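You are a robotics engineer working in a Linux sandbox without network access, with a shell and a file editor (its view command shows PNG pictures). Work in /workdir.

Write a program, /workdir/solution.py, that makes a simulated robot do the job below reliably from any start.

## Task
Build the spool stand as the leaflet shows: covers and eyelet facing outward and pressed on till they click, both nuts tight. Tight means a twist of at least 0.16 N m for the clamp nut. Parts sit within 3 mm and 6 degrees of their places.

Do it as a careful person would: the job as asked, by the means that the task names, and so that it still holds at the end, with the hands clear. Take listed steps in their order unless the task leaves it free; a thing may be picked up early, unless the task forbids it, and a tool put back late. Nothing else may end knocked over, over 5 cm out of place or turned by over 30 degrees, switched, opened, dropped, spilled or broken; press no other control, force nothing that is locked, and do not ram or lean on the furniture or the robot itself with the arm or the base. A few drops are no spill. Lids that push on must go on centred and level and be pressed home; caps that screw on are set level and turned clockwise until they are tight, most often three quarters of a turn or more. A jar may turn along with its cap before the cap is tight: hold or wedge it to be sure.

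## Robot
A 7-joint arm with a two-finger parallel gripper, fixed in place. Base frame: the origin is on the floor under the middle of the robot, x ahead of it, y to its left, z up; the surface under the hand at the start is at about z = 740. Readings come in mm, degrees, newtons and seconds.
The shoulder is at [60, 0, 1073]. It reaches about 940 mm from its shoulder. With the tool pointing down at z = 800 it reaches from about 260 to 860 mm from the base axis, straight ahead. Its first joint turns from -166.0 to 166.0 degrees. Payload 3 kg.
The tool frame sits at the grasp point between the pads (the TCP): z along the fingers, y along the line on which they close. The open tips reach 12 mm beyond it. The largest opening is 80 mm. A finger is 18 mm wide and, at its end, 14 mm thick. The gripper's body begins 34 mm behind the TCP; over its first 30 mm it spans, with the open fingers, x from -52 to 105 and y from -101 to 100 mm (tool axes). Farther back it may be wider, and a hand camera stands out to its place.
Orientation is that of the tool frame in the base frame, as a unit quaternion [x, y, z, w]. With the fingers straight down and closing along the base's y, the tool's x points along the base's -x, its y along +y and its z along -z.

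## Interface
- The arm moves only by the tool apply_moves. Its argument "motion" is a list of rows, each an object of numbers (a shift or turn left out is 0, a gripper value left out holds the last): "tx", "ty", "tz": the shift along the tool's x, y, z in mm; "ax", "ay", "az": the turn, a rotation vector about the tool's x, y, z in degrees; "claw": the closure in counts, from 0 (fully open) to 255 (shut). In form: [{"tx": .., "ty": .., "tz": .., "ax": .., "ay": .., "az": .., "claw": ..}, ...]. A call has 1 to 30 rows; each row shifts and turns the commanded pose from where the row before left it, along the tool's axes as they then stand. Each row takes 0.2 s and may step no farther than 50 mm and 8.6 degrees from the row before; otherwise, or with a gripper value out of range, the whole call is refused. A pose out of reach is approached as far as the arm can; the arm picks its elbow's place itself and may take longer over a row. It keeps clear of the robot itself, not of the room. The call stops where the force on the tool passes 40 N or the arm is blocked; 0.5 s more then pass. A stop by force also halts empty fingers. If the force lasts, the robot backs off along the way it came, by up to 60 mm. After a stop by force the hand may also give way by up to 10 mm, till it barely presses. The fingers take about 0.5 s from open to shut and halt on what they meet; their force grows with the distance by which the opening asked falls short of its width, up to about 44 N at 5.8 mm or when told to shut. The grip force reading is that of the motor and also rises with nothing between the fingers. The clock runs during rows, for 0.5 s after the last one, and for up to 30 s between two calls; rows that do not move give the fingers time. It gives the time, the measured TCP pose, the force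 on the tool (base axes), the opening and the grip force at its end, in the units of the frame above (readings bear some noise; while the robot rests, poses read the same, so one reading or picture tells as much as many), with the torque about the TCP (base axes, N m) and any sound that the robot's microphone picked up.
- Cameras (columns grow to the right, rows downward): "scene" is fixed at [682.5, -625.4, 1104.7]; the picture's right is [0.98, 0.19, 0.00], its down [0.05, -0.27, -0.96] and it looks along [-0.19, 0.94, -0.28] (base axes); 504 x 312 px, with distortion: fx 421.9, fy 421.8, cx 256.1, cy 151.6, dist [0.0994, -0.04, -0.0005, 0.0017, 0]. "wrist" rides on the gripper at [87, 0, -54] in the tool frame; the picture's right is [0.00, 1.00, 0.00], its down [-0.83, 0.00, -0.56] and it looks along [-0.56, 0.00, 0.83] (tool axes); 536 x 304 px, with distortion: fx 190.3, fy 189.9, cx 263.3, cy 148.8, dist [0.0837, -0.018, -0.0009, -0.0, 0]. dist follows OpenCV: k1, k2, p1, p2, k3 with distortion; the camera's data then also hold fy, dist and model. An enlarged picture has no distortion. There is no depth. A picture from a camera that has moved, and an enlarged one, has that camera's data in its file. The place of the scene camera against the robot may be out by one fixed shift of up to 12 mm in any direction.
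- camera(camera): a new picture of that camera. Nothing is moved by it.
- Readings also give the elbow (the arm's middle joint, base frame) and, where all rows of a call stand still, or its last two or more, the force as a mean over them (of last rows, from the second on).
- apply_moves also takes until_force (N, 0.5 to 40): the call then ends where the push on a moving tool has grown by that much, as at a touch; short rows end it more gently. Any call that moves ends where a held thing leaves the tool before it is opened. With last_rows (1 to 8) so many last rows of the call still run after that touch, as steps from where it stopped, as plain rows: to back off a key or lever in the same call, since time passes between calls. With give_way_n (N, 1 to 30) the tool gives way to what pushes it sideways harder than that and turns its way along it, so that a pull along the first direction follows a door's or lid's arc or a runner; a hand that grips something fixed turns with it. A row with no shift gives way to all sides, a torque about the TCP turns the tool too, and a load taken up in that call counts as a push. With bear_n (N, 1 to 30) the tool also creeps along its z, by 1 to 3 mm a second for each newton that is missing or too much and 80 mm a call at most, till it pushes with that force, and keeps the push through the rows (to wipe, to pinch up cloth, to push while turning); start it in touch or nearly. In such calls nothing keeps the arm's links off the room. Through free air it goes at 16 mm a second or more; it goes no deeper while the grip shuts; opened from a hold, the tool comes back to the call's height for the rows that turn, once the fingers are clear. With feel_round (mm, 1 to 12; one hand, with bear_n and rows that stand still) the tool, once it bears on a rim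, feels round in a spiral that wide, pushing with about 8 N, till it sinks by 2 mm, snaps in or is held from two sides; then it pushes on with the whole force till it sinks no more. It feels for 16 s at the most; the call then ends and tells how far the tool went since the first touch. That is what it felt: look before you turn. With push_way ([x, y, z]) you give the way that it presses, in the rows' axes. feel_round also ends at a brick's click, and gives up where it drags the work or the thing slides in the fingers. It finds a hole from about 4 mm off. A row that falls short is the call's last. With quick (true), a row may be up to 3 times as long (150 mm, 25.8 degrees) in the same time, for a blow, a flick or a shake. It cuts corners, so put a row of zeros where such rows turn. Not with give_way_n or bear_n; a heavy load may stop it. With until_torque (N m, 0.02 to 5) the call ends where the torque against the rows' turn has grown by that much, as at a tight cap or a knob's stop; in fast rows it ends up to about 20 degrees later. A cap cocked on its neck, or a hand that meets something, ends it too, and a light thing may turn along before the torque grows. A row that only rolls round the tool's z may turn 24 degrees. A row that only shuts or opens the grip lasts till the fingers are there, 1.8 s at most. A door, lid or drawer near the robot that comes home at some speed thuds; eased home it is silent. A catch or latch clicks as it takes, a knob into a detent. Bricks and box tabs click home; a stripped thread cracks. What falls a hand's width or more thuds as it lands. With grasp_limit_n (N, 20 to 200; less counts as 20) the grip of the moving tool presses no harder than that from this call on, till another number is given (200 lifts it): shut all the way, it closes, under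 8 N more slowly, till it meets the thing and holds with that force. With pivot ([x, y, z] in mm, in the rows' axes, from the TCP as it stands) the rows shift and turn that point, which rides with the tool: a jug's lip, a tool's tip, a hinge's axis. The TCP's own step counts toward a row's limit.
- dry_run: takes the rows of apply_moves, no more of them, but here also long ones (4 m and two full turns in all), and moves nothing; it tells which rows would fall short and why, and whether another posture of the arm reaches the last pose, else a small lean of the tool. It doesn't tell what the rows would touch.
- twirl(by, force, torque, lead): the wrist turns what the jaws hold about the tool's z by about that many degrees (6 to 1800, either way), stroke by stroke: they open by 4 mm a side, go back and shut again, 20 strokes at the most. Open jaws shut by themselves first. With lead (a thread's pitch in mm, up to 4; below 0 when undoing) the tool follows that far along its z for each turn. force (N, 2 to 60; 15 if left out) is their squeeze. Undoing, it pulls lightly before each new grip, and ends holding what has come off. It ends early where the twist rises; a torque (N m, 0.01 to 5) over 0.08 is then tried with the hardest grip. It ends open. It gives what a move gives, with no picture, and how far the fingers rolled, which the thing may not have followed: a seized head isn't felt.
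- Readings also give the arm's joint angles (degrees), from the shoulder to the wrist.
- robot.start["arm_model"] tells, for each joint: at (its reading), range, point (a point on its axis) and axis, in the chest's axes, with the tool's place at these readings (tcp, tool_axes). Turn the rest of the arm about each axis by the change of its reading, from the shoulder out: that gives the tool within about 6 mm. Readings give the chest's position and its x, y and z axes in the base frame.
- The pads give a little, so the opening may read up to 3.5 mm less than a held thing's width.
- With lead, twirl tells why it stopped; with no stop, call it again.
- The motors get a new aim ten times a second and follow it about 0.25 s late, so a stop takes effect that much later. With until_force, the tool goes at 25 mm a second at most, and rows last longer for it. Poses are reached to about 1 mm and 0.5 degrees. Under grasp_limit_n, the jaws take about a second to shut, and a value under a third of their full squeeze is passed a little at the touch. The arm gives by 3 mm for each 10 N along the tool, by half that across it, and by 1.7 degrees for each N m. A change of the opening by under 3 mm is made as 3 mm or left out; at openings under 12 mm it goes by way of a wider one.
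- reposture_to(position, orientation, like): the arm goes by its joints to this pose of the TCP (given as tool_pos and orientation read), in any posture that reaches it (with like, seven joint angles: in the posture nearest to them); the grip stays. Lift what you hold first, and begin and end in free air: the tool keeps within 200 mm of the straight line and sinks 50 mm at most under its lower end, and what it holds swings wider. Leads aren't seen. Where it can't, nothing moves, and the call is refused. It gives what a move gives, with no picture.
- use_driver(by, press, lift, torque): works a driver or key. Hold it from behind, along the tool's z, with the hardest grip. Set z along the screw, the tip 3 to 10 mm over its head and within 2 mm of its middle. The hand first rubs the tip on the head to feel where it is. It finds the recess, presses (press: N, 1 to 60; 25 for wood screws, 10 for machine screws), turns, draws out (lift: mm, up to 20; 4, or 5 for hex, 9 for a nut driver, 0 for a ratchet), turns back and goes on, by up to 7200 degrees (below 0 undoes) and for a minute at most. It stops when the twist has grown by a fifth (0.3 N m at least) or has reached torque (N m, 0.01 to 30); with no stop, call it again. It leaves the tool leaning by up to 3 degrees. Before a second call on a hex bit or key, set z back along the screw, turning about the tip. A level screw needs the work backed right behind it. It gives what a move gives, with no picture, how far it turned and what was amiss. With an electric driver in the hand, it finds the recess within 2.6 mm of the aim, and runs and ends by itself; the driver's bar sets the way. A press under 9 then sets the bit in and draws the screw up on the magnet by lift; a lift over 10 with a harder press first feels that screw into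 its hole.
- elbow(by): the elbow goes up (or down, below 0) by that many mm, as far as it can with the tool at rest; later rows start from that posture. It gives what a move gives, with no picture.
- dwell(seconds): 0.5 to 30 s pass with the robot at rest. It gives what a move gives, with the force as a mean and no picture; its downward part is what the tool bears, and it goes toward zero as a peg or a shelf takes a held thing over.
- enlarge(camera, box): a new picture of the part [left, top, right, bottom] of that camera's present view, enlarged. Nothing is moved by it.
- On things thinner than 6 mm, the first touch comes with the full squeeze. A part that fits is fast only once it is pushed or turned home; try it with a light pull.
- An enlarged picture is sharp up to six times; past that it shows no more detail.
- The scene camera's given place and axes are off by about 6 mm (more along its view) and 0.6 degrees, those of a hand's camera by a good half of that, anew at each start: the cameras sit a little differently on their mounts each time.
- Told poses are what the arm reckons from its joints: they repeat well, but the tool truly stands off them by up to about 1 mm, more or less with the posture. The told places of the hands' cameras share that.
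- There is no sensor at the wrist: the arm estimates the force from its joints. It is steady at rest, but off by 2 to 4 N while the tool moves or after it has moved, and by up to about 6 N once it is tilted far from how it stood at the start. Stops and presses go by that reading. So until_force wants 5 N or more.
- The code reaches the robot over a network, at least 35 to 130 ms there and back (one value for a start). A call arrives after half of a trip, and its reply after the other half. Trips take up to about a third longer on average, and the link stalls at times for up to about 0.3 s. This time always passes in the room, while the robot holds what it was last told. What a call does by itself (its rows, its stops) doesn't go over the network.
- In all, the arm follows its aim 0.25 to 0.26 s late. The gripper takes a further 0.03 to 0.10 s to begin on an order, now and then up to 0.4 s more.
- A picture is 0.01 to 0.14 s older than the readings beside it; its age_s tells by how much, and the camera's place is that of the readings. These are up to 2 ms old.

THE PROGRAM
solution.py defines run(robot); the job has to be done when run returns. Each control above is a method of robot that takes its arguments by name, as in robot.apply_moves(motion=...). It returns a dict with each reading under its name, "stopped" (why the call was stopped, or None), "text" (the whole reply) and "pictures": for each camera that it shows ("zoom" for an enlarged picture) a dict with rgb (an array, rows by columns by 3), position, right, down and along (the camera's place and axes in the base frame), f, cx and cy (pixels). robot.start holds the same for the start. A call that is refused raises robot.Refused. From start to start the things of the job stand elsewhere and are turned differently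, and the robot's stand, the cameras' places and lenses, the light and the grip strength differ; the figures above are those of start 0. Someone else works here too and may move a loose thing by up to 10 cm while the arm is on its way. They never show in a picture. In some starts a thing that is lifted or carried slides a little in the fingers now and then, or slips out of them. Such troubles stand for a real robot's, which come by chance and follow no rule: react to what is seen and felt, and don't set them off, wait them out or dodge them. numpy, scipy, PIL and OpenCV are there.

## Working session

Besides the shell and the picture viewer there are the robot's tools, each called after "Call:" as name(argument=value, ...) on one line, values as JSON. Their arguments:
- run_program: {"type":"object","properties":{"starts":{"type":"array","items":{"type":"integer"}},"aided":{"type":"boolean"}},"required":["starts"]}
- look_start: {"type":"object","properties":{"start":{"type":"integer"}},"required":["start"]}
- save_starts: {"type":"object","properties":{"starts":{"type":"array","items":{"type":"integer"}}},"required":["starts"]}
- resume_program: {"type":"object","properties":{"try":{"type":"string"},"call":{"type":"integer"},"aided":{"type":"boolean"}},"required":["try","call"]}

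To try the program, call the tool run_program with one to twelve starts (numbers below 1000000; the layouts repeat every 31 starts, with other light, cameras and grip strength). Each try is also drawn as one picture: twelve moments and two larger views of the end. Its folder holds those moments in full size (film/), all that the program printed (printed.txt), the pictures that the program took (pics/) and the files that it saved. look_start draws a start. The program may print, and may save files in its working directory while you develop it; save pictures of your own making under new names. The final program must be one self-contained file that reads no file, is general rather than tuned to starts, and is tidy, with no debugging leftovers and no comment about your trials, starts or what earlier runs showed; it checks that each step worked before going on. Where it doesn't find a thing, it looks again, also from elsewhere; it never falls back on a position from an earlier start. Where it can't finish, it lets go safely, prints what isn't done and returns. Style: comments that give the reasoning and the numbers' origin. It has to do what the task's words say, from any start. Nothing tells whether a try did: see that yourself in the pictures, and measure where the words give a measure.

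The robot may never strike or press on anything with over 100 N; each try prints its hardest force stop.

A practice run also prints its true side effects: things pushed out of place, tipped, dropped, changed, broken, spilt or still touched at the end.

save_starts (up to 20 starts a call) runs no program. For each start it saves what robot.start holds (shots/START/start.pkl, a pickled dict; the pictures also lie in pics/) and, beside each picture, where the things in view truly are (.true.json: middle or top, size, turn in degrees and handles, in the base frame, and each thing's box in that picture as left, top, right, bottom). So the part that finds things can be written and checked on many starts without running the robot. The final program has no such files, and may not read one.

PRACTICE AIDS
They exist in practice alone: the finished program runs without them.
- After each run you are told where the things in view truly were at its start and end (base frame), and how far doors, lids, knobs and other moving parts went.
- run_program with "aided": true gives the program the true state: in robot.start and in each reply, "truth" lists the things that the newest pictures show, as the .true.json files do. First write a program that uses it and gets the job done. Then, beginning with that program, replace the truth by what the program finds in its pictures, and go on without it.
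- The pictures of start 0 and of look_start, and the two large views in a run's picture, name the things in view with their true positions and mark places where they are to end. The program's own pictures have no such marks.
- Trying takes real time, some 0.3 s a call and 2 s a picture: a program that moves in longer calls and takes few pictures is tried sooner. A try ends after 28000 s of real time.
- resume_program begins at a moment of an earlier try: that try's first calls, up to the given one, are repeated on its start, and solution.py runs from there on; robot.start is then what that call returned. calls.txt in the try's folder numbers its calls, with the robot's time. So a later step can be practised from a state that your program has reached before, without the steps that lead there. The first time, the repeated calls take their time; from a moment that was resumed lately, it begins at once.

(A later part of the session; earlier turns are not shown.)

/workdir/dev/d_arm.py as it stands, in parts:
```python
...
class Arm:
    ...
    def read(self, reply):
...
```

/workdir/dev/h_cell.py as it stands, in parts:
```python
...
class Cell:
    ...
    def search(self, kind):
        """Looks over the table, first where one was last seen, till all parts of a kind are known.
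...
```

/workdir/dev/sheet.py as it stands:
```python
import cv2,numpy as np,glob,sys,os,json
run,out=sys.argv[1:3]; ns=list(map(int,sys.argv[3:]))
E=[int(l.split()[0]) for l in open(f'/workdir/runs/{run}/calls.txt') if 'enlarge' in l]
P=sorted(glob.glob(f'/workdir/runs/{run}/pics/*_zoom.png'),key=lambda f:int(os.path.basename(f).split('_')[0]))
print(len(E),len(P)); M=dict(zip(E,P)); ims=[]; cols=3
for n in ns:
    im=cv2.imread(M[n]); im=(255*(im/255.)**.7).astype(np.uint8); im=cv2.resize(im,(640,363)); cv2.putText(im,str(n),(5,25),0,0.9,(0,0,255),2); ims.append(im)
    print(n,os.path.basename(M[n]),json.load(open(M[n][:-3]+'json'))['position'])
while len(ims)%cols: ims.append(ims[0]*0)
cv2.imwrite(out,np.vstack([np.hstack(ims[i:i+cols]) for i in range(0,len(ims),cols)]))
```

View /tmp/s327.png

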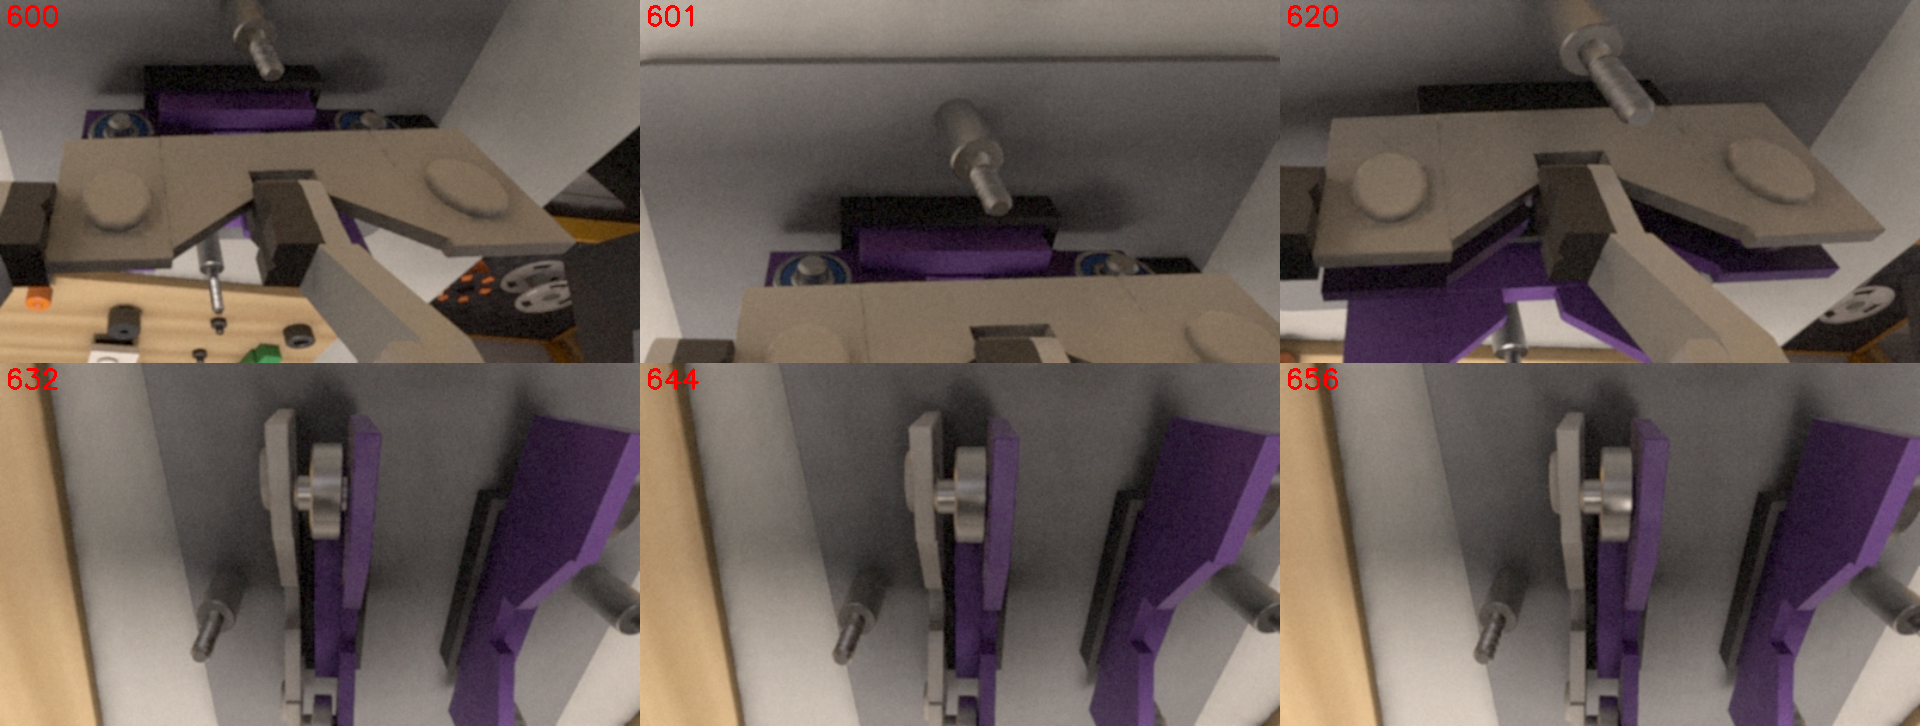

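```bash
cd /workdir; python3 dev/sheet.py 052_start323 /tmp/s323.png 794 805 806 825 837 849; awk '$1>=806 && $1<=838' runs/052_start323/calls.txt | tr '\n' ';'; echo; cat runs/052_start327/pics/667_zoom.json; ls runs/052_start327/pics | sed -n 1,10p; ls runs/052_start327/pics | wc -l; cat dev/i_hand.py
```

```text
148 148
794 845_zoom.png [525.7, 367.4, 874.1]
805 856_zoom.png [478.6, 463.6, 883.8]
806 857_zoom.png [478.6, 463.6, 883.8]
825 876_zoom.png [487.0, 454.7, 845.2]
837 889_zoom.png [499.1, 343.4, 879.3]
849 901_zoom.png [499.3, 343.1, 879.4]
806 1245.7 s enlarge;807 1248.0 s apply_moves;808 1249.2 s apply_moves;809 1250.0 s apply_moves;810 1250.7 s apply_moves;811 1251.5 s apply_moves;812 1252.2 s apply_moves;813 1253.0 s apply_moves;814 1253.8 s apply_moves;815 1254.5 s apply_moves;816 1255.9 s apply_moves;817 1257.3 s apply_moves;818 1258.6 s apply_moves;819 1260.0 s apply_moves;820 1261.3 s apply_moves;821 1262.7 s apply_moves;822 1264.1 s apply_moves;823 1265.4 s apply_moves;824 1266.8 s apply_moves;825 1266.8 s enlarge;826 1267.8 s apply_moves;827 1268.6 s apply_moves;828 1269.3 s apply_moves;829 1270.1 s apply_moves;830 1270.9 s apply_moves;831 1271.6 s apply_moves;832 1273.6 s apply_moves;833 1275.0 s apply_moves;834 1276.7 s apply_moves;835 1277.7 s apply_moves;836 1281.3 s apply_moves;837 1281.4 s enlarge;838 1284.3 s apply_moves;
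{"position": [666.3, 333.6, 849.2], "right": [-0.5744, -0.8172, 0.0463], "down": [-0.6836, 0.5101, 0.5221], "along": [-0.4503, 0.2683, -0.8517], "f": 355.4, "cx": 112.8, "cy": 28.9, "age_s": 0.042}000_scene.json
000_scene.png
000_wrist.json
000_wrist.png
002_zoom.json
002_zoom.png
004_zoom.json
004_zoom.png
007_zoom.json
007_zoom.png
218
from h_cell import *  # build:drop


# ---------------------------------------------------------------- picking up and setting down

GIVE = 0.4    # mm by which the arm gives for each newton, measured by pressing on a board


class Hand(Cell):
    """Takes parts, carries them and sets them down, and gets out again when that goes wrong."""

    def __init__(self, robot):
        super().__init__(robot)
        self.way_out = []    # the places that lead out of the tight place the fingers are in
        self.push = 0

    def planner(self, part=None):
        return Planner(self.arm.reach, self.heights(part), self.rests, self.boards)

    # ---- careful moves

    def approach(self, goal, way, legs):
        """Comes to goal along way, halting at these distances before it.

        Joints that keep turning one way lag evenly, so each leg makes up for the one before.
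        """
        self.way_out.insert(0, self.arm.place)
        for left in legs:
            self.move([shifted(goal, -left * way)], step=4, until_force=9)

    def creep(self, goal, way, limit, step=1.2, slack=np.inf):
        """Goes along way to goal, or till the push reaches limit. Returns how far is left.

        The force is only read at rest, since it is off by up to 4 N while the arm moves.
        A push from the side shifts the aim, so that a part in a bore isn't strained. A part
        that bears on a rim with more than slack to go is rubbed round in widening circles.
        """
        arm, aim = self.arm, goal[:3, 3].copy()
        arm.nudge(0.5 * way, still=3)
        zero, push, radii = arm.force, 0, [0.7, 1.0, 1.3, 1.7, 2.2]
        for _ in range(50):
            left = (aim - arm.place) @ way
            miss = aim - arm.place - left * way
            if left > slack and push > 2.8 and radii:
                LOG('   wiggle', round(left, 1), round(push, 1))  # build:dev
                self.rub(way, radii.pop(0), max(0, push - 3.5) * 0.25)
            elif left < 0.3 or push > limit:
                break
            else:
                arm.nudge(min(step, left + 0.3) * way + 0.3 * miss, still=3)
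            self.check_hold()
            push = (zero - arm.force) @ way
            aside = arm.force - zero + push * way
            if np.linalg.norm(aside) > 1.8:
                aim += 0.07 * aside
            TRACE('   .', round((aim - arm.place) @ way, 1), miss.round(1), round(push, 1), aside.round(1))  # build:dev
        self.carry()
        self.push = push
        return (aim - arm.place) @ way

    def rub(self, way, radius, back=0.0):
        arm = self.arm
        ring = circle((0, 0, 0), radius, 10) @ axes(x=np.cross(way, arm.pose[:3, 1]), z=way).T
        arm.follow([shifted(arm.pose, p - back * way) for p in [0 * way, *ring, ring[0], 0 * way]],
                   still=3)

    def ease(self, way):
        """Takes off all but 1 N of the push. Across the tool the arm gives half as much."""
        if self.push > 1.5:
            give = GIVE * (0.5 + 0.5 * abs(way @ self.arm.pose[:3, 2]))
            self.arm.nudge(-way * (self.push - 1) * give, still=1)
        self.carry()

    def get_out(self):
        """Goes back the way it came, giving up a leg on which something holds it."""
        for place in self.way_out:
            self.arm.nudge(place - self.arm.place, step=5, until_force=12)
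        self.way_out = []
        self.carry()

    # ---- holding

    def check_hold(self):
        if self.held and not self.grasp.fits(self.arm.opening):
            raise Setback(f"the {self.held.kind.name} has slipped")

    def pick(self, part, T, grasp):
        """Takes a part as it lies at T, unless a last look shows that it needs a new plan."""
        arm = self.arm
        self.travel(stand_off(T @ grasp.tool), min(80, grasp.opening + 14))
        # One that has fallen behind something is taken where it was seen from above.
        if not (self.locate(part) or self.is_hidden(part) or self.locate(part, 22)):
            self.phantoms += [part.middle] * bool(part.views)
            return self.forget(part)
        part.pose = min(part.kind.twins(part.pose), key=lambda P: swing(P, T))
        if np.linalg.norm(part.middle - apply(T, part.shape.middle)) > 5 or swing(part.pose, T) > 12:
            return
        if part.kind.round and abs(T[2, 2]) > 0.7:
            spin = signed_angle(part.pose[:3, 0], T[:3, 0], part.pose[:3, 2])
            part.pose = part.pose @ pose(turn(Z, spin))
        if np.isinf(self.planner(part).cost(part.pose[None], grasp, slack=1.5, risk=0)[0]):
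            return
        tool = part.pose @ grasp.tool
        part.views, part.perch = [], part.pose
        part.shunned.append(grasp)
        self.move([shifted(tool, 8 * Z - 18 * tool[:3, 2])], step=8, opening=grasp.opening)
        self.approach(tool, tool[:3, 2], (19, 15, 11, 5, 0))
        if np.linalg.norm(arm.place - tool[:3, 3]) > 1.3:
            self.move([tool], step=4, until_force=9)
        if np.linalg.norm(arm.place - tool[:3, 3]) > 1.8:
            raise Setback(f"the fingers met something at the {part.kind.name}")
        slip = inverse(tool) @ arm.pose
        arm.jaws(0)
        LOG('  grip', round(arm.opening - grasp.width, 1), arm.reply['grasp_force'], slip[:3, 3].round(2), rotation_vector(slip[:3, :3]).round(1), arm.force, arm.joints)  # build:dev
        if not grasp.known and arm.opening > 3:
            grasp.width = arm.opening + 1
        if not grasp.fits(arm.opening):
            arm.jaws(max(grasp.opening, arm.opening + 5))
            # After two misses the part is looked for anew, and a likeness here counts for less.
            if len(part.shunned) > 1:
                self.phantoms.append(part.middle)
                self.forget(part)
            raise Setback(f"the fingers missed the {part.kind.name}")
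        # The pads set the part square and midway between them; the rest of the error stays.
        slip = pose(turn(Y, rotation_vector(slip[:3, :3])[1]), slip[:3, 3] * (1, 0, 1))
        self.held, self.grasp = part, grasp.slid(grasp.tool @ slip)
        self.way_out = []
        part.shunned.pop()
        self.move([shifted(arm.pose, 10 * Z)], step=4)
        self.move([shifted(arm.pose, 20 * Z)], still=1)
        self.check_hold()

    def inspect(self):
        """Finds how the held part really lies in the fingers."""
        self.check_hold()
        part, tool = self.held, self.arm.pose
        view = self.close_up(apply(part.pose, part.shape.hull), 7)
        view.screens += [s for s in self.screens(part) if s[0] is not BASE and s[1][2, 3] < tool[2, 3]
                         and np.linalg.norm(s[1][:3, 3] - tool[:3, 3]) < 90]
        KEEP('inspect', view, kind=part.kind.name, T=part.pose, tool=tool, opening=self.arm.opening)  # build:dev
        T, quality = in_fingers(part.shape, part.pose, tool, view)
        SHOW('inspect', view, [(part.shape, T)])  # build:dev
        if quality < 0.3:
            self.grasp.known = False
            raise Setback(f"can't make out the {part.kind.name} in the hand")
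        self.grasp = self.grasp.slid(inverse(right_way_round(part.kind, T, view)) @ tool)
        self.carry()

    def let_go(self):
        """Opens just enough, waits for a round part to stop rocking, and draws the fingers back."""
        arm, opening = self.arm, self.grasp.opening
        self.carry()
        self.held = self.grasp = None
        arm.send([{"claw": arm.counts(opening)}] + [{"tz": 0}] * 5, grasp_limit_n=200)
        back = arm.place - 20 * arm.pose[:3, 2]
        self.way_out = [back, back + 25 * Z]
        self.get_out()

    def put_down(self, target):
        part = self.held
        self.travel(shifted(target @ self.grasp.tool, 28 * Z))
        part.perch = target
        self.inspect()
        if np.isinf(self.planner(part).cost(target[None], self.grasp, slack=1.5)[0]):
            LOG('  spot no longer suits')  # build:dev
            return
        tool = target @ self.grasp.tool
        self.approach(tool, -Z, (8, 2.5))
        self.creep(shifted(tool, -4 * Z), -Z, 2, 0.9)
        self.ease(-Z)
        LOG('  put', (part.pose[:3, 3] - target[:3, 3]).round(2), rotation_vector(part.pose[:3, :3] @ target[:3, :3].T).round(1), self.arm.joints)  # build:dev
        self.let_go()
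        part.pose = shifted(target, (part.pose[:3, 3] - target[:3, 3]) * (1, 1, 0))

    def put_away(self):
        """Lowers the held part onto a board by feel, however it lies in the fingers."""
        part, meant = self.held, self.grasp.slid(self.grasp.intended)
        tool = self.planner(part).any_spot(part.kind, meant, part.pose) @ meant.tool
        # A part that has swung round between the pads hangs lower by up to half its length.
        self.travel(shifted(tool, (15 + part.shape.radius) * Z))
        self.grasp.width = self.arm.opening + 1
        self.creep(shifted(tool, -1 * Z), -Z, 2, 1 + part.shape.radius / 50)
        self.ease(-Z)
        self.let_go()
        self.forget(part)

    def fetch(self, kind, goals):
        """Ends holding a part of the kind in a way that lets it be built in at one of the goals."""
        if self.held and not (self.held.kind is kind and self.grasp.known):
            self.put_away()
        part = self.held
        for _ in range(12):
            if part not in self.parts:
                if kind in self.last_seen or not self.loose(kind):
                    self.search(kind)
                if not self.loose(kind):
                    raise Setback(f"no {kind.name} in sight")
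                # First one that is in the way or hasn't been seen since it fell, else the nearest.
                part = min(self.loose(kind), key=lambda p: (
                    len(p.shunned) - 3 * self.on_stand(p), bool(p.views),
                    np.linalg.norm(p.middle - goals[0][:3, 3])))
            try:
                T, grasp, onward = self.planner(part).plan(kind, part.pose, goals, part.shunned, self.grasp)
            except Setback:
                # The part may lie otherwise than it seemed to.
                if self.held:
                    self.grasp.known = False
                else:
                    self.forget(part)
                raise
            LOG(' plan', kind.name, 'w', grasp.width, 'tcp', grasp.tool[:3, 3].round(1), 'z', grasp.tool[:3, 2].round(2), 'cam', (T @ grasp.tool)[2, 0].round(2), 'to', None if onward is None else (onward[:3, 3].round(), onward[2, :3].round()))  # build:dev
            if not self.held:
                self.pick(part, T, grasp)
            if self.held and onward is None:
                return part
            if self.held and self.grasp.known:
                self.put_down(onward)
            elif self.held:
                self.put_away()
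        raise Setback(f"no good hold on the {kind.name}")

    def loose(self, kind):
        return [p for p in self.parts if p.kind is kind and p.seat is None]

    def recover(self):
        """After a setback: notes a part that has left the fingers, and gets them clear.

        If the hand was stopped by something, that may have been moved, so it looks there.
        """
        bumped, place = self.bumped, self.arm.place
        if self.held and self.arm.opening < 2:
            self.carry()
            part, self.held, self.grasp = self.held, None, None
            # One that was lost just over its perch most likely lies there; the next pick looks.
            if np.linalg.norm(part.middle - apply(part.perch, part.shape.middle)) < 45:
                part.pose = part.perch
            else:
                self.forget(part)
        elif self.held and not self.grasp.fits(self.arm.opening):
            self.grasp.known = False
        elif not self.held and self.arm.opening > 2 and self.arm.reply["grasp_force"] > 5:
            self.arm.jaws(self.arm.opening + 7)
        self.get_out()
        self.bumped = False
        if bumped and self.parts:
            self.glance(place)
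```

View /tmp/s323.png

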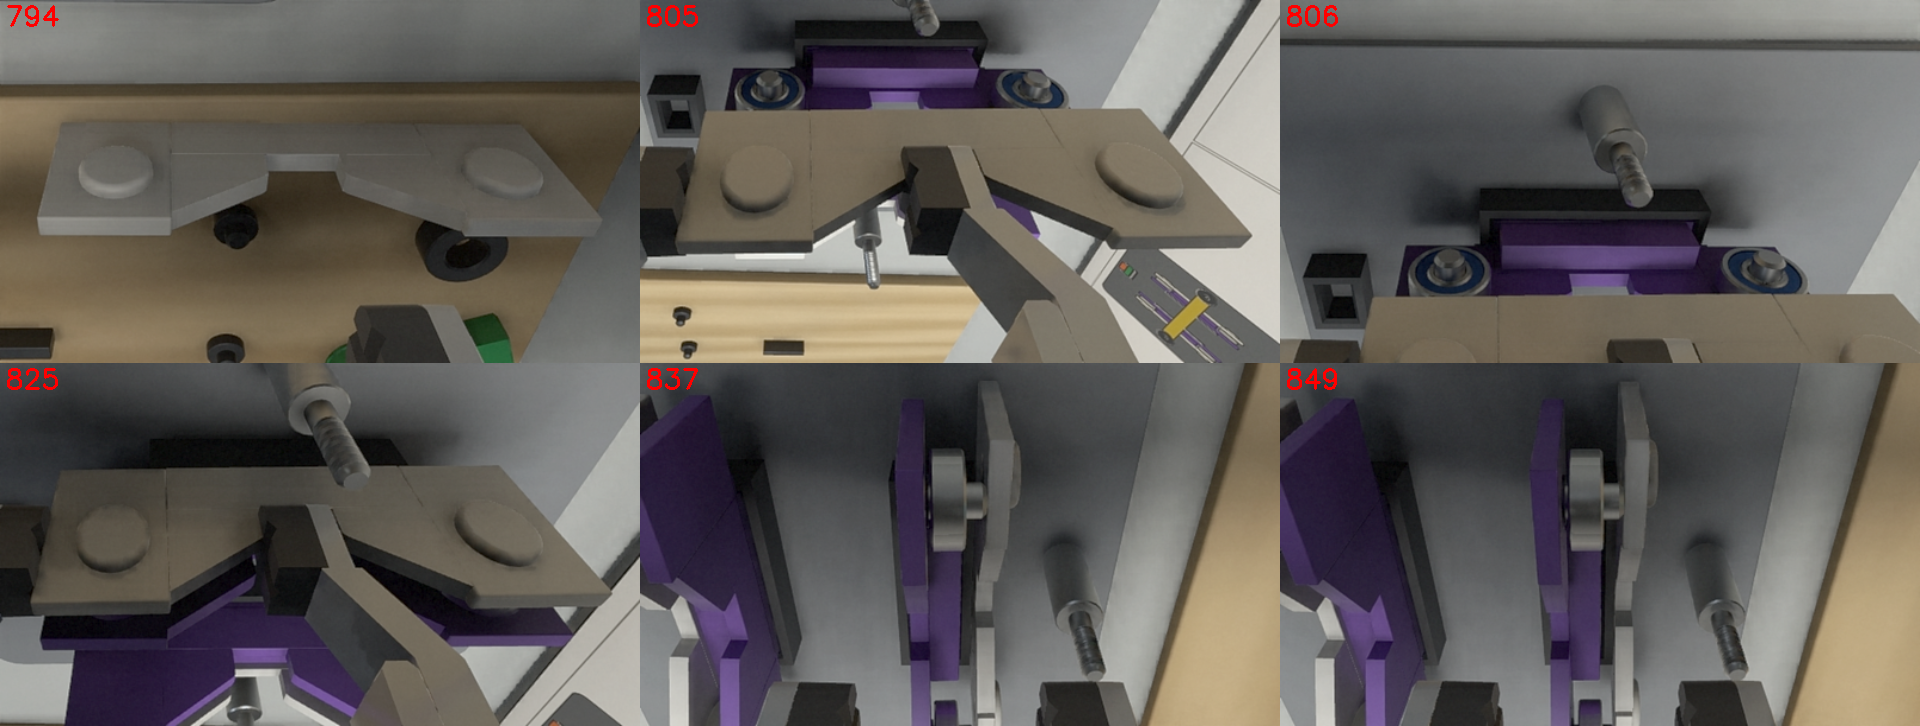

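```bash
cd /workdir; grep -h "cover" runs/04[0-9]*/printed.txt runs/05*/printed.txt | grep -v "held thing left" | sed 's/Setback at [0-9]* s, //' | cut -c1-90 | sort | uniq -c; python3 - <<'E'
import glob,re
for f in sorted(glob.glob('runs/04[4-6]*/log.txt')+glob.glob('runs/051*/log.txt')):
    L=open(f).read().splitlines(); kind=None
    for i,l in enumerate(L):
        m=re.search(r'STEP \d+ (\w+)',l)
        if m: kind=m[1]
        if kind=='cover' and ' eased ' in l:
            sq=[x for x in L[i:i+14] if 'squeeze' in x]
            c0=int(re.search(r'#(\d+)',L[i-1])[1]); c1=int(re.search(r'#(\d+)',l)[1])
            print(f.split('/')[1][:3]+f.split('/')[1][9:], ' '.join(L[i-1].split()[2:]), '|', ' '.join(l.split()[2:]), c1-c0-1, '|', [ (x.split()[4],x.split()[5]) for x in sq[1:4]])
E
sed -n '/def settle/,/return True/p' dev/d_arm.py; sed -n '/COVER/,+8p' dev/b_shapes.py; grep -n '"cover"' -A8 dev/f_kinds.py
```

```text
      2 Giving up: the cover didn't click
      1 Not built in: cover, bar, nut, nut, guide, eyelet
      1 Not built in: cover, cover, bar, nut, nut, guide, eyelet
      3 failed Setback('no cover in sight') 6
      4 failed Setback('no cover in sight') 7
      3 failed Setback('no way to take the cover') 6
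      1 failed Setback('no way to take the cover') 7
      1 failed Setback('the fingers missed the cover') 6
      1 with the cover next: stopped in row 2: the arm was blocked; the commanded pose is now the 
      2 with the cover next: stopped in row 2: the force on the tool changed by as much as was ask
      1 with the cover next: stopped in row 3: the force on the tool changed by as much as was ask
      1 with the cover next: stopped in row 5: the force on the tool changed by as much as was ask
     18 with the cover next: the cover didn't click
044158 left 0.64 4.7 felt 4.3 seen 3.1 gap 1.6 | eased [3 1.8] [-0.2 2.6 0.6] 6 | [('21.4', '0.5'), ('19.9', '5.6'), ('18.3', '44.1')]
044160 left 1.18 4.5 felt 3.2 seen 3.2 gap 1.4 | eased [3.8 2.7] [-1.2 0.4 -1.3] 6 | [('21.4', '0.0'), ('19.8', '3.8'), ('18.2', '36.8')]
044160 left 1.2 4.2 felt 3.1 seen 2.4 gap 1.5 | eased [2.4 2.5] [-1.2 -0.4 -0.3] 6 | [('21.8', '0.1'), ('19.8', '3.8'), ('18.5', '35.9')]
044164 left 0.5 4.5 felt 4.6 seen 2.7 gap 0.7 | eased [2.8 2.3] [-0.8 0.5 -0.2] 6 | [('21.4', '0.1'), ('19.7', '4.9'), ('18.0', '43.9')]
044171 left 0.26 3.9 felt 5.2 seen 3.8 gap 1.1 | eased [4.4 3.3] [1.8 2.2 1.6] 6 | [('21.8', '0.0'), ('19.9', '5.9'), ('18.3', '32.2')]
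045186 left 0.81 4.0 felt 4.0 seen 3.4 gap 1.2 | eased [3.6 2.6] [-0.8 -0.1 -0.2] 6 | [('21.6', '0.1'), ('19.8', '4.7'), ('18.4', '36.7')]
045188 left 1.31 5.1 felt 2.9 seen 2.3 gap 1.7 | eased [2.3 1.8] [1.4 -0.3 0.2] 6 | [('21.8', '0.0'), ('19.8', '3.5'), ('18.4', '33.0')]
045188 left 1.01 4.3 felt 3.6 seen 2.4 gap 1.0 | eased [4 3.8] [-0.6 0.2 0] 6 | [('21.8', '0.0'), ('19.8', '4.1'), ('18.5', '33.2')]
045189 left 1.67 3.6 felt 2.1 seen 2.0 gap 1.8 | eased [2.1 2] [-1.7 2.5 -0.7] 6 | [('21.4', '0.1'), ('19.9', '4.1'), ('18.3', '32.5')]
045189 left 0.44 4.3 felt 4.7 seen 3.3 gap 0.7 | eased [3.5 3.3] [0.9 2 -1.8] 6 | [('21.8', '0.0'), ('19.9', '3.2'), ('17.9', '33.3')]
045190 left 1.23 3.7 felt 3.1 seen 2.2 gap 1.3 | eased [2.4 2.1] [0.6 1 -1.4] 6 | [('22.2', '0.0'), ('19.7', '4.5'), ('18.4', '33.8')]
045190 left 0.73 5.2 felt 4.1 seen 2.9 gap 1.1 | eased [3.2 2.4] [-0.1 1.9 -1.8] 6 | [('21.8', '0.0'), ('19.8', '3.9'), ('18.2', '32.7')]
045191 left 1.47 4.5 felt 2.6 seen 2.4 gap 1.8 | eased [2.5 1.8] [-1.4 -0.3 -2.3] 6 | [('21.6', '0.1'), ('19.6', '4.0'), ('18.4', '42.0')]
045191 left 0.57 4.6 felt 4.5 seen 3.4 gap 1.1 | eased [2.1 2.4] [-2 -0.4 0.1] 6 | [('21.6', '0.0'), ('19.6', '5.0'), ('18.2', '41.9')]
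045193 left 1.11 3.9 felt 3.3 seen 2.4 gap 1.0 | eased [1.3 1.4] [0.2 -0.2 -0.3] 3 | [('21.7', '0.0'), ('19.7', '3.6'), ('18.2', '35.2')]
045199 left 0.52 4.8 felt 4.5 seen 3.2 gap 1.3 | eased [3.8 3] [1.4 -0.4 0.1] 6 | [('21.6', '0.0'), ('19.7', '5.4'), ('17.8', '42.4')]
045199 left 0.95 3.6 felt 3.7 seen 2.6 gap 1.0 | eased [1.8 1.4] [2.4 0.4 1.8] 6 | [('21.6', '0.0'), ('19.8', '5.2'), ('18.2', '43.1')]
045200 left 0.76 4.9 felt 4.1 seen 2.8 gap 1.3 | eased [2.2 2.1] [-0.3 -0.6 -0.1] 6 | [('21.6', '0.1'), ('19.6', '4.9'), ('17.6', '44.1')]
045200 left 1.23 3.6 felt 3.1 seen 2.9 gap 1.6 | eased [2.9 1.7] [0.8 -0.1 0.6] 6 | [('21.6', '0.0'), ('19.6', '4.9'), ('18.2', '43.5')]
045203 left 0.49 4.3 felt 4.6 seen 3.4 gap 0.9 | eased [2.3 2.8] [-1.6 -1.7 -0.4] 6 | [('21.7', '0.1'), ('19.8', '4.5'), ('18.2', '33.2')]
045203 left 0.28 5.4 felt 5.0 seen 2.6 gap 0.6 | eased [1.2 1.2] [-0.1 -1.8 -0.3] 6 | [('21.7', '0.0'), ('19.8', '3.3'), ('18.2', '33.0')]
045205 left 1.45 4.8 felt 2.6 seen 2.8 gap 1.7 | eased [2.4 1.7] [-0.7 -0.3 0.1] 6 | [('21.8', '0.0'), ('19.9', '3.1'), ('17.9', '34.1')]
045205 left 0.88 3.5 felt 3.8 seen 2.4 gap 1.2 | eased [1.5 2.5] [-2.5 0.1 -0.8] 5 | [('21.8', '0.1'), ('19.9', '4.5'), ('18.7', '34.5')]
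046217 left 0.96 4.0 felt 3.6 seen 2.1 gap 1.0 | eased [3 2.4] [3.4 -1.5 2.3] 5 | [('21.8', '0.1'), ('19.8', '3.2'), ('17.9', '28.9')]
046217 left 1.72 4.6 felt 2.0 seen 2.0 gap 1.9 | eased [2.3 1.9] [1.1 0 1.6] 6 | [('21.9', '0.0'), ('19.8', '2.5'), ('18.4', '29.5')]
046218 left 1.49 4.9 felt 2.5 seen 2.5 gap 1.7 | eased [2.2 2.4] [0.5 2 0.1] 6 | [('21.6', '0.1'), ('19.7', '3.4'), ('18.1', '28.5')]
046218 left 0.4 3.7 felt 4.9 seen 2.4 gap 0.8 | eased [1.7 2.2] [-2.4 0.7 -1.1] 6 | [('21.9', '0.1'), ('20.0', '3.4'), ('18.4', '29.3')]
046220 left 1.12 3.7 felt 3.3 seen 2.1 gap 1.5 | eased [1.8 1.8] [0.2 0.5 1.1] 3 | [('21.7', '0.0'), ('19.7', '2.9'), ('18.6', '29.7')]
046220 left 0.53 5.0 felt 4.5 seen 3.0 gap 0.9 | eased [1.6 2.4] [1.2 0.8 -0.1] 6 | [('21.8', '0.6'), ('19.9', '3.1'), ('18.3', '30.3')]
046222 left 1.04 5.8 felt 3.5 seen 2.6 gap 1.4 | eased [2.8 2.3] [1.1 1 -0.5] 6 | [('21.6', '0.1'), ('19.7', '3.9'), ('18.2', '34.8')]
046222 left 0.67 5.0 felt 4.3 seen 2.8 gap 1.3 | eased [2.2 2.2] [1.1 0.9 -0.1] 4 | [('21.6', '0.1'), ('19.7', '3.9'), ('18.2', '35.4')]
046223 left 0.15 5.3 felt 5.3 seen 2.6 gap 0.6 | eased [1.5 2.3] [0.9 0.2 -0.1] 4 | [('21.6', '0.0'), ('19.8', '4.5'), ('18.2', '38.0')]
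046223 left 0.34 8.8 felt 5.0 seen 3.8 gap 1.5 | eased [2.1 2.2] [0.2 -0.5 1.2] 6 | [('21.8', '0.1'), ('19.8', '3.8'), ('18.4', '38.1')]
046224 left 0.88 5.7 felt 3.8 seen 3.4 gap 1.1 | eased [3.1 3.4] [0.2 -1.1 -0.1] 6 | [('21.6', '0.0'), ('19.7', '4.3'), ('17.8', '39.1')]
046224 left 1.04 4.1 felt 3.5 seen 1.7 gap 0.8 | eased [0.2 1.7] [1.5 -0.2 0.5] 6 | [('21.6', '0.1'), ('19.7', '5.1'), ('18.1', '39.7')]
046225 left 0.81 4.7 felt 4.0 seen 2.2 gap 1.3 | eased [2.6 2.5] [-1.7 -0.2 1.6] 5 | [('21.8', '0.1'), ('19.8', '3.7'), ('18.2', '35.2')]
046225 left 0.76 4.3 felt 4.0 seen 2.5 gap 1.2 | eased [2.9 2.2] [-1.1 -0.4 1.4] 4 | [('21.6', '0.1'), ('19.8', '4.7'), ('18.5', '35.5')]
046226 left 0.8 4.3 felt 4.0 seen 3.5 gap 1.5 | eased [1.7 2.1] [-0.6 1.4 0.2] 5 | [('21.8', '0.1'), ('19.8', '4.0'), ('17.8', '33.8')]
046226 left 0.94 5.7 felt 3.7 seen 2.0 gap 1.3 | eased [1.1 1.8] [-1.1 -0.3 -0.9] 3 | [('21.8', '0.1'), ('19.8', '4.1'), ('18.2', '33.3')]
046227 left -0.35 4.9 felt 6.4 seen 4.1 gap 1.0 | eased [1.2 2.5] [-0.7 -1.2 0] 5 | [('21.8', '0.1'), ('19.8', '2.7'), ('18.4', '29.8')]
046227 left 1.92 3.6 felt 1.6 seen 2.9 gap 2.1 | eased [2.3 1.9] [0.2 -0.4 0.1] 6 | [('21.8', '0.0'), ('19.8', '2.6'), ('18.5', '30.1')]
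046228 left 0.21 4.9 felt 5.2 seen 3.7 gap 0.8 | eased [2.1 1.6] [-0.4 1.2 -2.5] 6 | [('21.7', '0.1'), ('19.9', '2.7'), ('18.2', '27.8')]
046228 left 0.95 4.2 felt 3.7 seen 2.8 gap 1.0 | eased [0.9 1.5] [-0.1 1 -1.4] 6 | [('21.7', '0.1'), ('19.9', '2.8'), ('18.2', '27.8')]
051310 left 1.62 3.8 felt 2.2 seen 2.4 gap 2.2 | eased [2.8 2.2] [0.3 -0.6 -0.8] 6 | [('21.6', '0.0'), ('19.8', '5.8'), ('18.0', '45.2')]
051310 left 0.47 3.8 felt 4.7 seen 3.6 gap 1.6 | eased [4.4 3.6] [-1.8 0.1 -1.4] 5 | [('22.3', '0.1'), ('19.8', '5.4'), ('18.4', '44.8')]
051311 left 1.77 4.4 felt 1.9 seen 2.7 gap 2.2 | eased [2.5 2.7] [-0.6 -0.2 -0.5] 6 | [('21.8', '0.0'), ('19.7', '3.9'), ('18.2', '41.5')]
051311 left -0.3 4.5 felt 6.3 seen 3.5 gap 1.0 | eased [3.4 3.1] [-0.2 -1.2 -0.1] 6 | [('22.3', '0.1'), ('19.7', '6.9'), ('18.2', '41.9')]
051312 left 0.42 6.0 felt 4.8 seen 3.4 gap 0.9 | eased [3.8 2.2] [4.1 0.2 -2] 6 | [('21.5', '0.1'), ('20.0', '3.9'), ('18.5', '36.3')]
051312 left 1.38 5.5 felt 2.8 seen 3.4 gap 2.3 | eased [2.5 2.5] [-1.8 -1.4 -0.1] 6 | [('21.8', '0.1'), ('20.0', '4.3'), ('17.8', '36.1')]
051313 left 1.0 4.8 felt 3.6 seen 4.0 gap 1.7 | eased [1.5 2.1] [-0.6 0.5 -0.1] 5 | [('21.8', '0.1'), ('19.8', '4.7'), ('18.2', '38.7')]
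051313 left 0.48 4.4 felt 4.7 seen 3.9 gap 1.4 | eased [2.9 2.6] [-0.1 1.2 0.3] 6 | [('21.8', '0.1'), ('19.8', '4.4'), ('17.9', '38.7')]
051314 left 0.42 4.3 felt 4.8 seen 4.3 gap 1.7 | eased [2.6 2.6] [-0.8 0.3 -2.2] 6 | [('22.3', '0.1'), ('19.8', '6.0'), ('18.5', '37.4')]
051314 left 1.22 3.8 felt 3.1 seen 2.6 gap 1.4 | eased [2.8 1.4] [-3.5 -0.7 -1.8] 6 | [('21.6', '0.1'), ('19.8', '4.4'), ('17.8', '36.8')]
051315 left 0.24 5.1 felt 5.1 seen 3.1 gap 0.5 | eased [2.8 2.3] [-0.6 0.8 0.5] 5 | [('21.6', '0.4'), ('19.8', '5.2'), ('18.2', '44.1')]
051315 left 0.82 3.8 felt 4.0 seen 2.6 gap 1.2 | eased [0.8 2] [-0.1 0.8 1.2] 4 | [('21.4', '0.0'), ('19.7', '5.2'), ('18.2', '44.0')]
051316 left 0.19 4.9 felt 5.3 seen 2.5 gap 0.9 | eased [2.4 2.9] [0.7 0.1 -1.4] 6 | [('21.8', '0.1'), ('19.8', '3.7'), ('17.8', '33.1')]
051316 left 0.32 5.2 felt 5.0 seen 3.2 gap 0.9 | eased [2.8 2.5] [1.7 -1.1 -2.9] 6 | [('21.4', '0.1'), ('19.8', '4.1'), ('17.8', '33.1')]
051317 left 1.02 4.2 felt 3.5 seen 2.7 gap 1.4 | eased [1.2 1.7] [2.4 -0.6 -0.1] 4 | [('22.6', '0.0'), ('19.7', '5.5'), ('18.2', '43.7')]
051317 left 1.09 3.6 felt 3.4 seen 2.8 gap 1.0 | eased [2 2.5] [0.7 -1.7 1.8] 6 | [('21.6', '0.0'), ('19.7', '5.3'), ('18.5', '44.3')]
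051318 left 0.03 5.8 felt 5.5 seen 3.6 gap 1.0 | eased [4.1 3.5] [1.2 0.7 0] 5 | [('21.7', '0.1'), ('19.9', '4.4'), ('18.5', '35.3')]
051318 left 1.52 4.4 felt 2.4 seen 2.7 gap 1.7 | eased [1.7 2.1] [1.9 -1 0.3] 6 | [('21.7', '0.1'), ('19.9', '4.0'), ('18.5', '35.4')]
051319 left 1.57 3.6 felt 2.3 seen 3.0 gap 1.7 | eased [2.6 3.4] [-0.2 -0.6 -0.5] 6 | [('21.9', '0.0'), ('19.8', '3.0'), ('18.4', '37.1')]
051319 left 1.5 3.6 felt 2.5 seen 2.4 gap 1.8 | eased [2.3 3.4] [0.4 -1 0.3] 6 | [('21.6', '0.1'), ('19.8', '4.8'), ('18.2', '36.9')]
051320 left 1.23 5.4 felt 3.1 seen 2.2 gap 1.4 | eased [0.7 2.4] [-0.8 -1.4 2.1] 6 | [('21.4', '0.1'), ('19.6', '5.1'), ('18.2', '41.3')]
051320 left 1.54 5.0 felt 2.4 seen 2.5 gap 2.1 | eased [1.8 2.3] [-0.3 0 2.6] 6 | [('21.6', '0.0'), ('19.8', '4.5'), ('18.2', '41.8')]
051336 left 0.9 4.2 felt 3.8 seen 2.6 gap 1.3 | eased [2.5 2] [1.6 0.2 -0.5] 6 | [('21.6', '0.0'), ('19.8', '4.1'), ('18.3', '39.2')]
051336 left 1.07 4.6 felt 3.4 seen 2.3 gap 1.3 | eased [2.6 2.2] [0.9 0.1 0.1] 6 | [('21.6', '0.0'), ('19.8', '4.7'), ('18.2', '39.4')]
    def settle(self, goal, within=0.3):
        """Works off the up to 1 mm by which the joints' friction leaves the tool short.

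        Full corrections only swing it from side to side, so each is a part of the error.
        False where a move was stopped.
        """
        for share in (0.8, 0.6, 0.6, 0.5, 0.5, 0.5):
            shift = goal[:3, 3] - self.place
            spin = rotation_vector(goal[:3, :3] @ self.pose[:3, :3].T)
            if np.linalg.norm(shift) < within and np.linalg.norm(spin) < within:
                break
            if not self.follow([pose(turn(spin, share) @ self.pose[:3, :3], self.place + share * shift)]):
                return False
        return True
COVER = Shape(side_plate(0, 5), [(s * PIN_X, 21.5, 7.95, 5, 7.5) for s in (-1, 1)],
              [(s * PIN_X, 21.5, 4.6, 0) for s in (-1, 1)])
COVER_HOLES = Shape(side_plate(0, 5), rings=[(s * PIN_X, 21.5, 4.6, 0) for s in (-1, 1)], step=1,
                    skip=lambda p: np.hypot(abs(p[:, 0]) - PIN_X, p[:, 1] - 21.5) > 5)
COVER_RIM = np.array([(x, np.interp(abs(x), (8.6, 8.7, 30.2, 30.3), (13.2, 20.4, 33.4, 35.3)), 2.5)
                      for x in range(-55, 56, 5)])
# Only its ends show where the bar is lengthwise, so its long edges are mostly left out.
BAR = Shape([box((-79, 79), (-7.9, 7.9), (0, 8))],
            rings=[(s * POST_X, 0, 3.6, z) for s in (-1, 1) for z in (0, 8)], step=1,
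178:    Kind("cover", COVER, 2, [Z, Y, -Z],
179-         [(X, (s * NOTCH[0], 17, 2.5), *NOTCH[1:], 32) for s in (-1, 1)]
180-         + [(Y, (x, 17.65, 2.5), 35.3, 4, 60) for x in (-42, 42)],
181-         [(X, (s * NOTCH[0], 27, 2.5), *NOTCH[1:], 3.5) for s in (-1, 1)],
182-         rest=8, holes=(COVER_HOLES, 2.5),
183-         spares=[(Z, (x, 17, thick / 2), thick, 4, 70) for x in (-42, 42) for thick in (5, 7.5)]),
184-    Kind("bar", BAR, 1, [Z], [(Y, (0, 0, 4), 15.8, 4, 90)], [(Y, (0, 0, 13.4), 15.8, 4, 3)],
185-         built_up=Z, reversible=True, rest=6, spares=[(Z, (0, 0, 4), 8, 4, 90)]),
186-    Kind("nut", NUT, 2, [Z, Y, -Z], [(X, (0, 0, 8), 23.5, 4, 45), (Z, (0, 0, 6.5), 13, 4, 40)],
```

```bash
cd /workdir/dev; cat mk.py k_run.py x_lib.py; cat x5.py; cat x4.py; cat cfg.py; sed -n 1,150p f_kinds.py
```

```text
# mk.py LAST [run k]
import sys,base64,pickle,zlib,subprocess
last=int(sys.argv[1]); st=''
if len(sys.argv)>2:
    b=open(f'/workdir/runs/{sys.argv[2]}/state_{sys.argv[3]}.bin','rb').read(); st=base64.b64encode(b).decode()
    print('resume at call',pickle.loads(zlib.decompress(b))['call'])
open('/workdir/dev/cfg.py','w').write(f'LAST={last}\nSTATE={st!r}\n')
subprocess.run(['python3','/workdir/dev/build.py','cfg.py','x0.py','e5.py'])
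from j_job import *  # build:drop


def run(robot):
    builder = Builder(robot)
    try:
        builder.build()
    except Exception as trouble:
        print(f"Giving up: {trouble}")
    builder.withdraw()
    left = [seat.kind.name for seat in builder.seats if not seat.done]
    print("Not built in: " + ", ".join(left) if left else "The spool stand is built.")
import numpy as np, cv2, pickle
from scipy.spatial.transform import Rotation as Rot
def rotz(a): return Rot.from_euler('z',a,degrees=True).as_matrix()
DOWN=np.diag([-1.,1,-1])
def unit(v):
    v=np.asarray(v,float); return v/np.linalg.norm(v)
class Arm:
    def __init__(s,robot):
        s.robot=robot; s.take(robot.start)
    def take(s,r):
        s.r=r
        if 'tool_pos' in r:
            s.p=np.array(r['tool_pos'],float); s.R=Rot.from_quat(r['orientation']).as_matrix()
        return r
    def rows(s,p,R,step=45,turn=8,p0=None,R0=None):
        p0=s.p if p0 is None else p0; R0=s.R if R0 is None else R0
        rv=Rot.from_matrix(R0.T@R).as_rotvec(degrees=True); d=np.asarray(p,float)-p0
        n=int(max(1,np.ceil(np.linalg.norm(d)/step),np.ceil(np.linalg.norm(rv)/turn)))
        out=[]
        for i in range(n):
            Ri=R0@Rot.from_rotvec(rv*i/n,degrees=True).as_matrix()
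            t=Ri.T@d/n
            out.append(dict(tx=t[0],ty=t[1],tz=t[2],ax=rv[0]/n,ay=rv[1]/n,az=rv[2]/n))
        return [{k:float(v) for k,v in r.items()} for r in out]
    def go(s,p,R=None,step=45,turn=8,claw=None,**kw):
        R=s.R if R is None else R
        rows=s.rows(p,R,step,turn)
        if claw is not None: rows[0]['claw']=claw
        for i in range(0,len(rows),30):
            r=s.take(s.robot.apply_moves(motion=rows[i:i+30],**kw))
            if r['stopped']: print('STOP',r['stopped']); break
        return r
    def zoom(s,P,size):
        pic=s.robot.camera(camera='wrist')['pictures']['wrist']
        return s.zoomp(pic,P,size)
    def zoomp(s,pic,P,size):
        d=np.asarray(P)-pic['position']; z=d@pic['along']
        u=pic['cx']+pic['f']*(d@pic['right'])/z; v=pic['cy']+pic['f']*(d@pic['down'])/z
        w=max(44.7,size/2*pic['f']/z); h=w*304/536
        w=min(w,268);h=min(h,152);u=np.clip(u,w,536-w);v=np.clip(v,h,304-h)
        return s.robot.enlarge(camera='wrist',box=[float(u-w),float(v-h),float(u+w),float(v+h)])['pictures']['zoom']
def run(robot):
    arm=Arm(robot) if 'arm_model' in robot.start else None
    if arm is None:
        arm=Arm.__new__(Arm); arm.robot=robot; arm.clicks=0; arm.read(robot.start)
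    way=level(np.array([60,0,0])-arm.place)
    print(arm.place,arm.opening,arm.force,arm.torque)
    for k in range(10):
        arm.nudge(way*3,step=3,still=3)
        print(arm.place.round(1),arm.force,arm.torque,arm.reply['stopped'])
def run(robot):
    import traceback
    robot,c=restore(robot); arm=c.arm
    def tr():
        r=robot.enlarge(camera='wrist',box=[130,50,400,204])
        return [({k:v for k,v in t.items() if k in('centre','yaw')}) for t in r.get('truth',[]) if 'nut' in t['name'] and np.linalg.norm(np.array(t['centre'])-c.arm.place)<40]
    try:
        seat=c.seats[9]; c.insert(seat)
        place = c.home(seat)[:3, 3] + (TIP + 4.5) * Z
        tools = np.array([pose(upright(-yaw), place) for yaw in range(0, 360, 5)])
        rolls = arm.reach.posture(tools)[3]
        tools = tools[np.argsort(rolls)]
        free = ndimage.label(np.isfinite(c.planner(seat.part).hand_cost(tools, 1)))[0]
        arc = tools[free == np.bincount(free, minlength=2)[1:].argmax() + 1][1:-1]
        LOG('arc',len(arc)*5)
        k=len(arc)//2-9
        c.travel(shifted(arc[k], 25 * Z), 30); c.locate_base(place)
        start = pose(arc[k][:3, :3], c.home(seat)[:3, 3] + (TIP + 4.5) * Z)
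        c.approach(start, -Z, (8, 0))
        LOG('start',arm.joints,arm.place,tr())
        for thr in (0.06,0.1,0.14,0.18):
            arm.settle(start,0.5); arm.jaws(0); j=arm.joints[6]
            ok=arm.send([{'az':10}]*9,until_torque=thr); d=arm.joints[6]-j
            LOG('free',thr,ok,round(d),arm.torque); arm.jaws(30); arm.roll(-d) if d>1 else 0
        for i in range(6):
            arm.settle(start,0.5)
            r=robot.twirl(by=720,force=15,torque=0.2,lead=1); arm.read(r)
            LOG('twirl',r['text'][:420].replace('\n',' | ') if i in(0,) else {k:v for k,v in r.items() if k not in ('text','truth','pictures','chest axes','chest position','elbow','orientation','arm_model')},tr())
            arm.jaws(31); arm.follow(arm.sweep(arm.pose,start))
        for thr in (0.14,0.18,0.22,0.26,0.3,0.35,0.4):
            arm.settle(start,0.5); arm.jaws(0); j=arm.joints[6]
            ok=arm.send([{'az':6}]*15,until_torque=thr); d=arm.joints[6]-j
            LOG('tight',thr,ok,round(d),arm.torque,tr()); arm.jaws(30); arm.roll(-d) if d>1 else 0
    except Exception as e:
        LOG(traceback.format_exc()[-700:]); print('failed',repr(e))
LAST=13
STATE=''
from b_shapes import *  # build:drop


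# ---------------------------------------------------------------- parts and ways to hold them

class Grasp:
    """The tool's pose in the part's frame, the width held, and the gap for each finger.

    play: for a grasp with which the part can be built in, how far the pads may be off before
    they are in the way. It is 0 for any other.
    """

    def __init__(self, tool, width, gap, weakness=0.0, play=0.0):
        self.tool, self.width, self.gap = tool, width, gap
        self.weakness, self.play, self.final = weakness, play, play > 0
        self.opening = min(80, round(width + 2 * gap, 1))
        self.intended, self.known = tool, True

    def fits(self, opening):
        """The pads give by up to 3.5 mm."""
        return -4 < opening - self.width < 2

    def likeness(self, other):
        """1 for a grasp whose tips go to the same two places, falling off over about a finger's width."""
        apart = np.linalg.norm(apply(self.tool, TIP * Z) - apply(other.tool, TIP * Z))
        return abs(self.tool[:3, 1] @ other.tool[:3, 1]) * np.exp(-apart / FINGER)

    def slid(self, tool):
        """This grasp as it has turned out."""
        grasp = Grasp(tool, self.width, self.gap, self.weakness, self.play)
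        grasp.intended, grasp.known = self.intended, self.known
        grasp.final = (np.linalg.norm((tool - self.intended)[:3, 3]) < self.play
                       and swing(tool, self.intended) < 7)
        return grasp


class Grip:
    """Two opposite faces of a part, on a raster of half millimetres across the closing line.

    middle: a point midway between them. enough: the mm2 of contact that give a good hold.
    """

    PAD = np.array([(s * x, z) for x, z in PAD_OUTLINE for s in (-1, 1)])

    def __init__(self, shape, axis, middle, width, gap, enough):
        self.shape, self.axis, self.width, self.gap, self.enough = shape, axis, width, gap, enough
        top = Y if axis is Z else Z
        self.plane = np.array([np.cross(axis, top), top])
        self.cells = box(*[np.arange(-90, 91) / 2] * 2, (0,))[:, 1::-1]
        self.points = middle + self.cells @ self.plane

        def solid(at):
            return (shape.distance(self.points + at * axis) < 0).astype(np.float32)

        self.faces = [solid(s * (width / 2 - 0.35)) for s in (-1, 1)]
        self.blocked = np.max([solid(s * (width / 2 + d)) for s in (-1, 1)
                               for d in np.linspace(0.6, gap + FINGER, 6)], axis=0)

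    def leaning(self, angle):
        return axes(y=self.axis, z=turn(self.axis, angle) @ -self.plane[1])

    def hold(self, R):
        """For the TCP at each point, the share of a good hold; 0 where the fingers can't get in."""
        def overlap(raster, outline):
            kernel = np.zeros((141, 141), np.float32)
            corners = outline @ R[:, ::2].T @ self.plane.T
            cv2.fillConvexPoly(kernel, cv2.convexHull((corners * 2 + 70.5).astype(np.int32)), 1)
            return cv2.filter2D(raster.reshape(181, 181), -1, kernel,
                                borderType=cv2.BORDER_CONSTANT).ravel() / 4

        way_in = np.vstack([self.PAD + 1.1 * unit(self.PAD), [(-11, -32), (11, -32)]])
        free = overlap(self.blocked, way_in) < 0.1
        free &= self.points @ R[:, 2] - (self.shape.hull @ R[:, 2]).min() < 31
        return free * np.minimum(*(overlap(face, self.PAD) for face in self.faces)) / self.enough

    def weakness(self, hold):
        return 3 * np.maximum(0, 1 - hold) + 0.8 * (self.gap < 2) + 10 / self.enough

    def best(self, ups):
        """For each lean that suits one of these ways of resting, the grasps with the best hold."""
        for angle in range(0, 360, 3):
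            R = self.leaning(angle)
            suited = [up for up in ups if abs(up @ self.axis) < 0.2 and -R[:, 2] @ up > 0.44]
            # Only a grasp that serves for two ways of resting needs a finely chosen lean.
            if not suited or len(suited) == 1 and angle % 15:
                continue
            hold = self.hold(R)
            tips = np.array([self.points @ up + (self.PAD @ R[:, ::2].T @ up).min()
                             - (self.shape.hull @ up).min() for up in suited])
            astray = np.linalg.norm(self.cells + 6 * self.plane @ R[:, 2], axis=1)
            merit = np.minimum(hold, 1) + 0.015 * tips.sum(0) - 0.001 * astray ** 2
            chosen = {np.where(ok, merit, -99).argmax() for floor in (-2.5, 1.3, 3)
                      if (ok := (hold > 0.45) & (tips.min(0) > floor)).any()}
            for i in sorted(chosen):
                yield Grasp(pose(R, self.points[i]), self.width, self.gap, self.weakness(hold[i]))

    def every(self):
        """The width and gap, tool poses 10 degrees and 2 mm apart that get any hold, and their weakness."""
        tools, weakness = [], []
        for R in map(self.leaning, range(0, 360, 10)):
            hold = self.hold(R)
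            some = np.flatnonzero((hold > 0.3) & (self.cells % 2 == 0).all(1))
            tools += [pose(R @ flip, self.points[i]) for flip in (np.eye(3), turn(Z, 180)) for i in some]
            # Far from its middle, the part's weight turns it in the fingers.
            far = np.linalg.norm(self.points[some] + 6 * R[:, 2] - self.shape.middle, axis=1)
            weakness += 2 * list(self.weakness(hold[some]) + far / 25)
        return self.width, self.gap, np.array(tools), np.array(weakness)


class Kind:
    """What the parts of one kind have in common.

    ups: the directions of the part that can be on top when it rests; the first is the usual one.
    grips: the pairs of faces that it is held by, as Grip takes them.
    finals: (axis, TCP, width, gap, play, any weakness) of the grasps from above that build it in.
    rest: the height of the rest that the boards have for it.
    holes: where both faces have one outline, the rims that only one shows, and the plate's middle.
    askew, spares: further directions that can be on top after a fall, and further grips for then.
    """

    def __init__(self, name, shape, count, ups, grips, finals, built_up=Y, round=False,
                 reversible=False, rest=0.0, holes=None, askew=(), spares=()):
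        self.name, self.shape, self.count, self.ups = name, shape, count, unit(ups)
        self.grips, self.finals, self.built_up = grips, finals, built_up
        self.round, self.reversible, self.rest, self.holes = round, reversible, rest, holes
        self.lies, self.spares = unit([*ups, *askew]), spares

    def resting(self, up, yaw, place):
        """The pose of a part that has its own direction up on top, and its foot at place."""
        R = turn(Z, yaw) @ axes(y=np.cross(up, Z if abs(up[0]) > 0.7 else X), z=up).T
        return pose(R, place - np.r_[(R @ self.shape.middle)[:2], (self.shape.hull @ up).min()])

    def twins(self, T):
        """The poses that can't be told from T. A round part on its side has its y on top."""
        poses = [T]
        if self.round and abs(T[2, 2]) > 0.7:
            poses = [T @ pose(turn(Z, a)) for a in range(0, 360, 15)]
        elif self.round:
            poses = [pose(axes(x=np.cross(Z, T[:3, 2]), z=T[:3, 2]), T[:3, 3])]
        if self.reversible:
            poses += [P @ turned(np.eye(4), turn(Y, 180), self.shape.middle) for P in poses]
        return poses

    def patch_sides(self):
        """Ranges for the short and the long side of the patch that the part makes in a picture."""
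        thin, wide, long = np.sort(np.ptp(self.shape.hull, axis=0))
        least = 3 if self.name == "bearing" else 3 + 0.5 * (wide if self.round else thin)
        return (least, 1.3 * wide + 8), (0.6 * long, 1.2 * long + 12)
```

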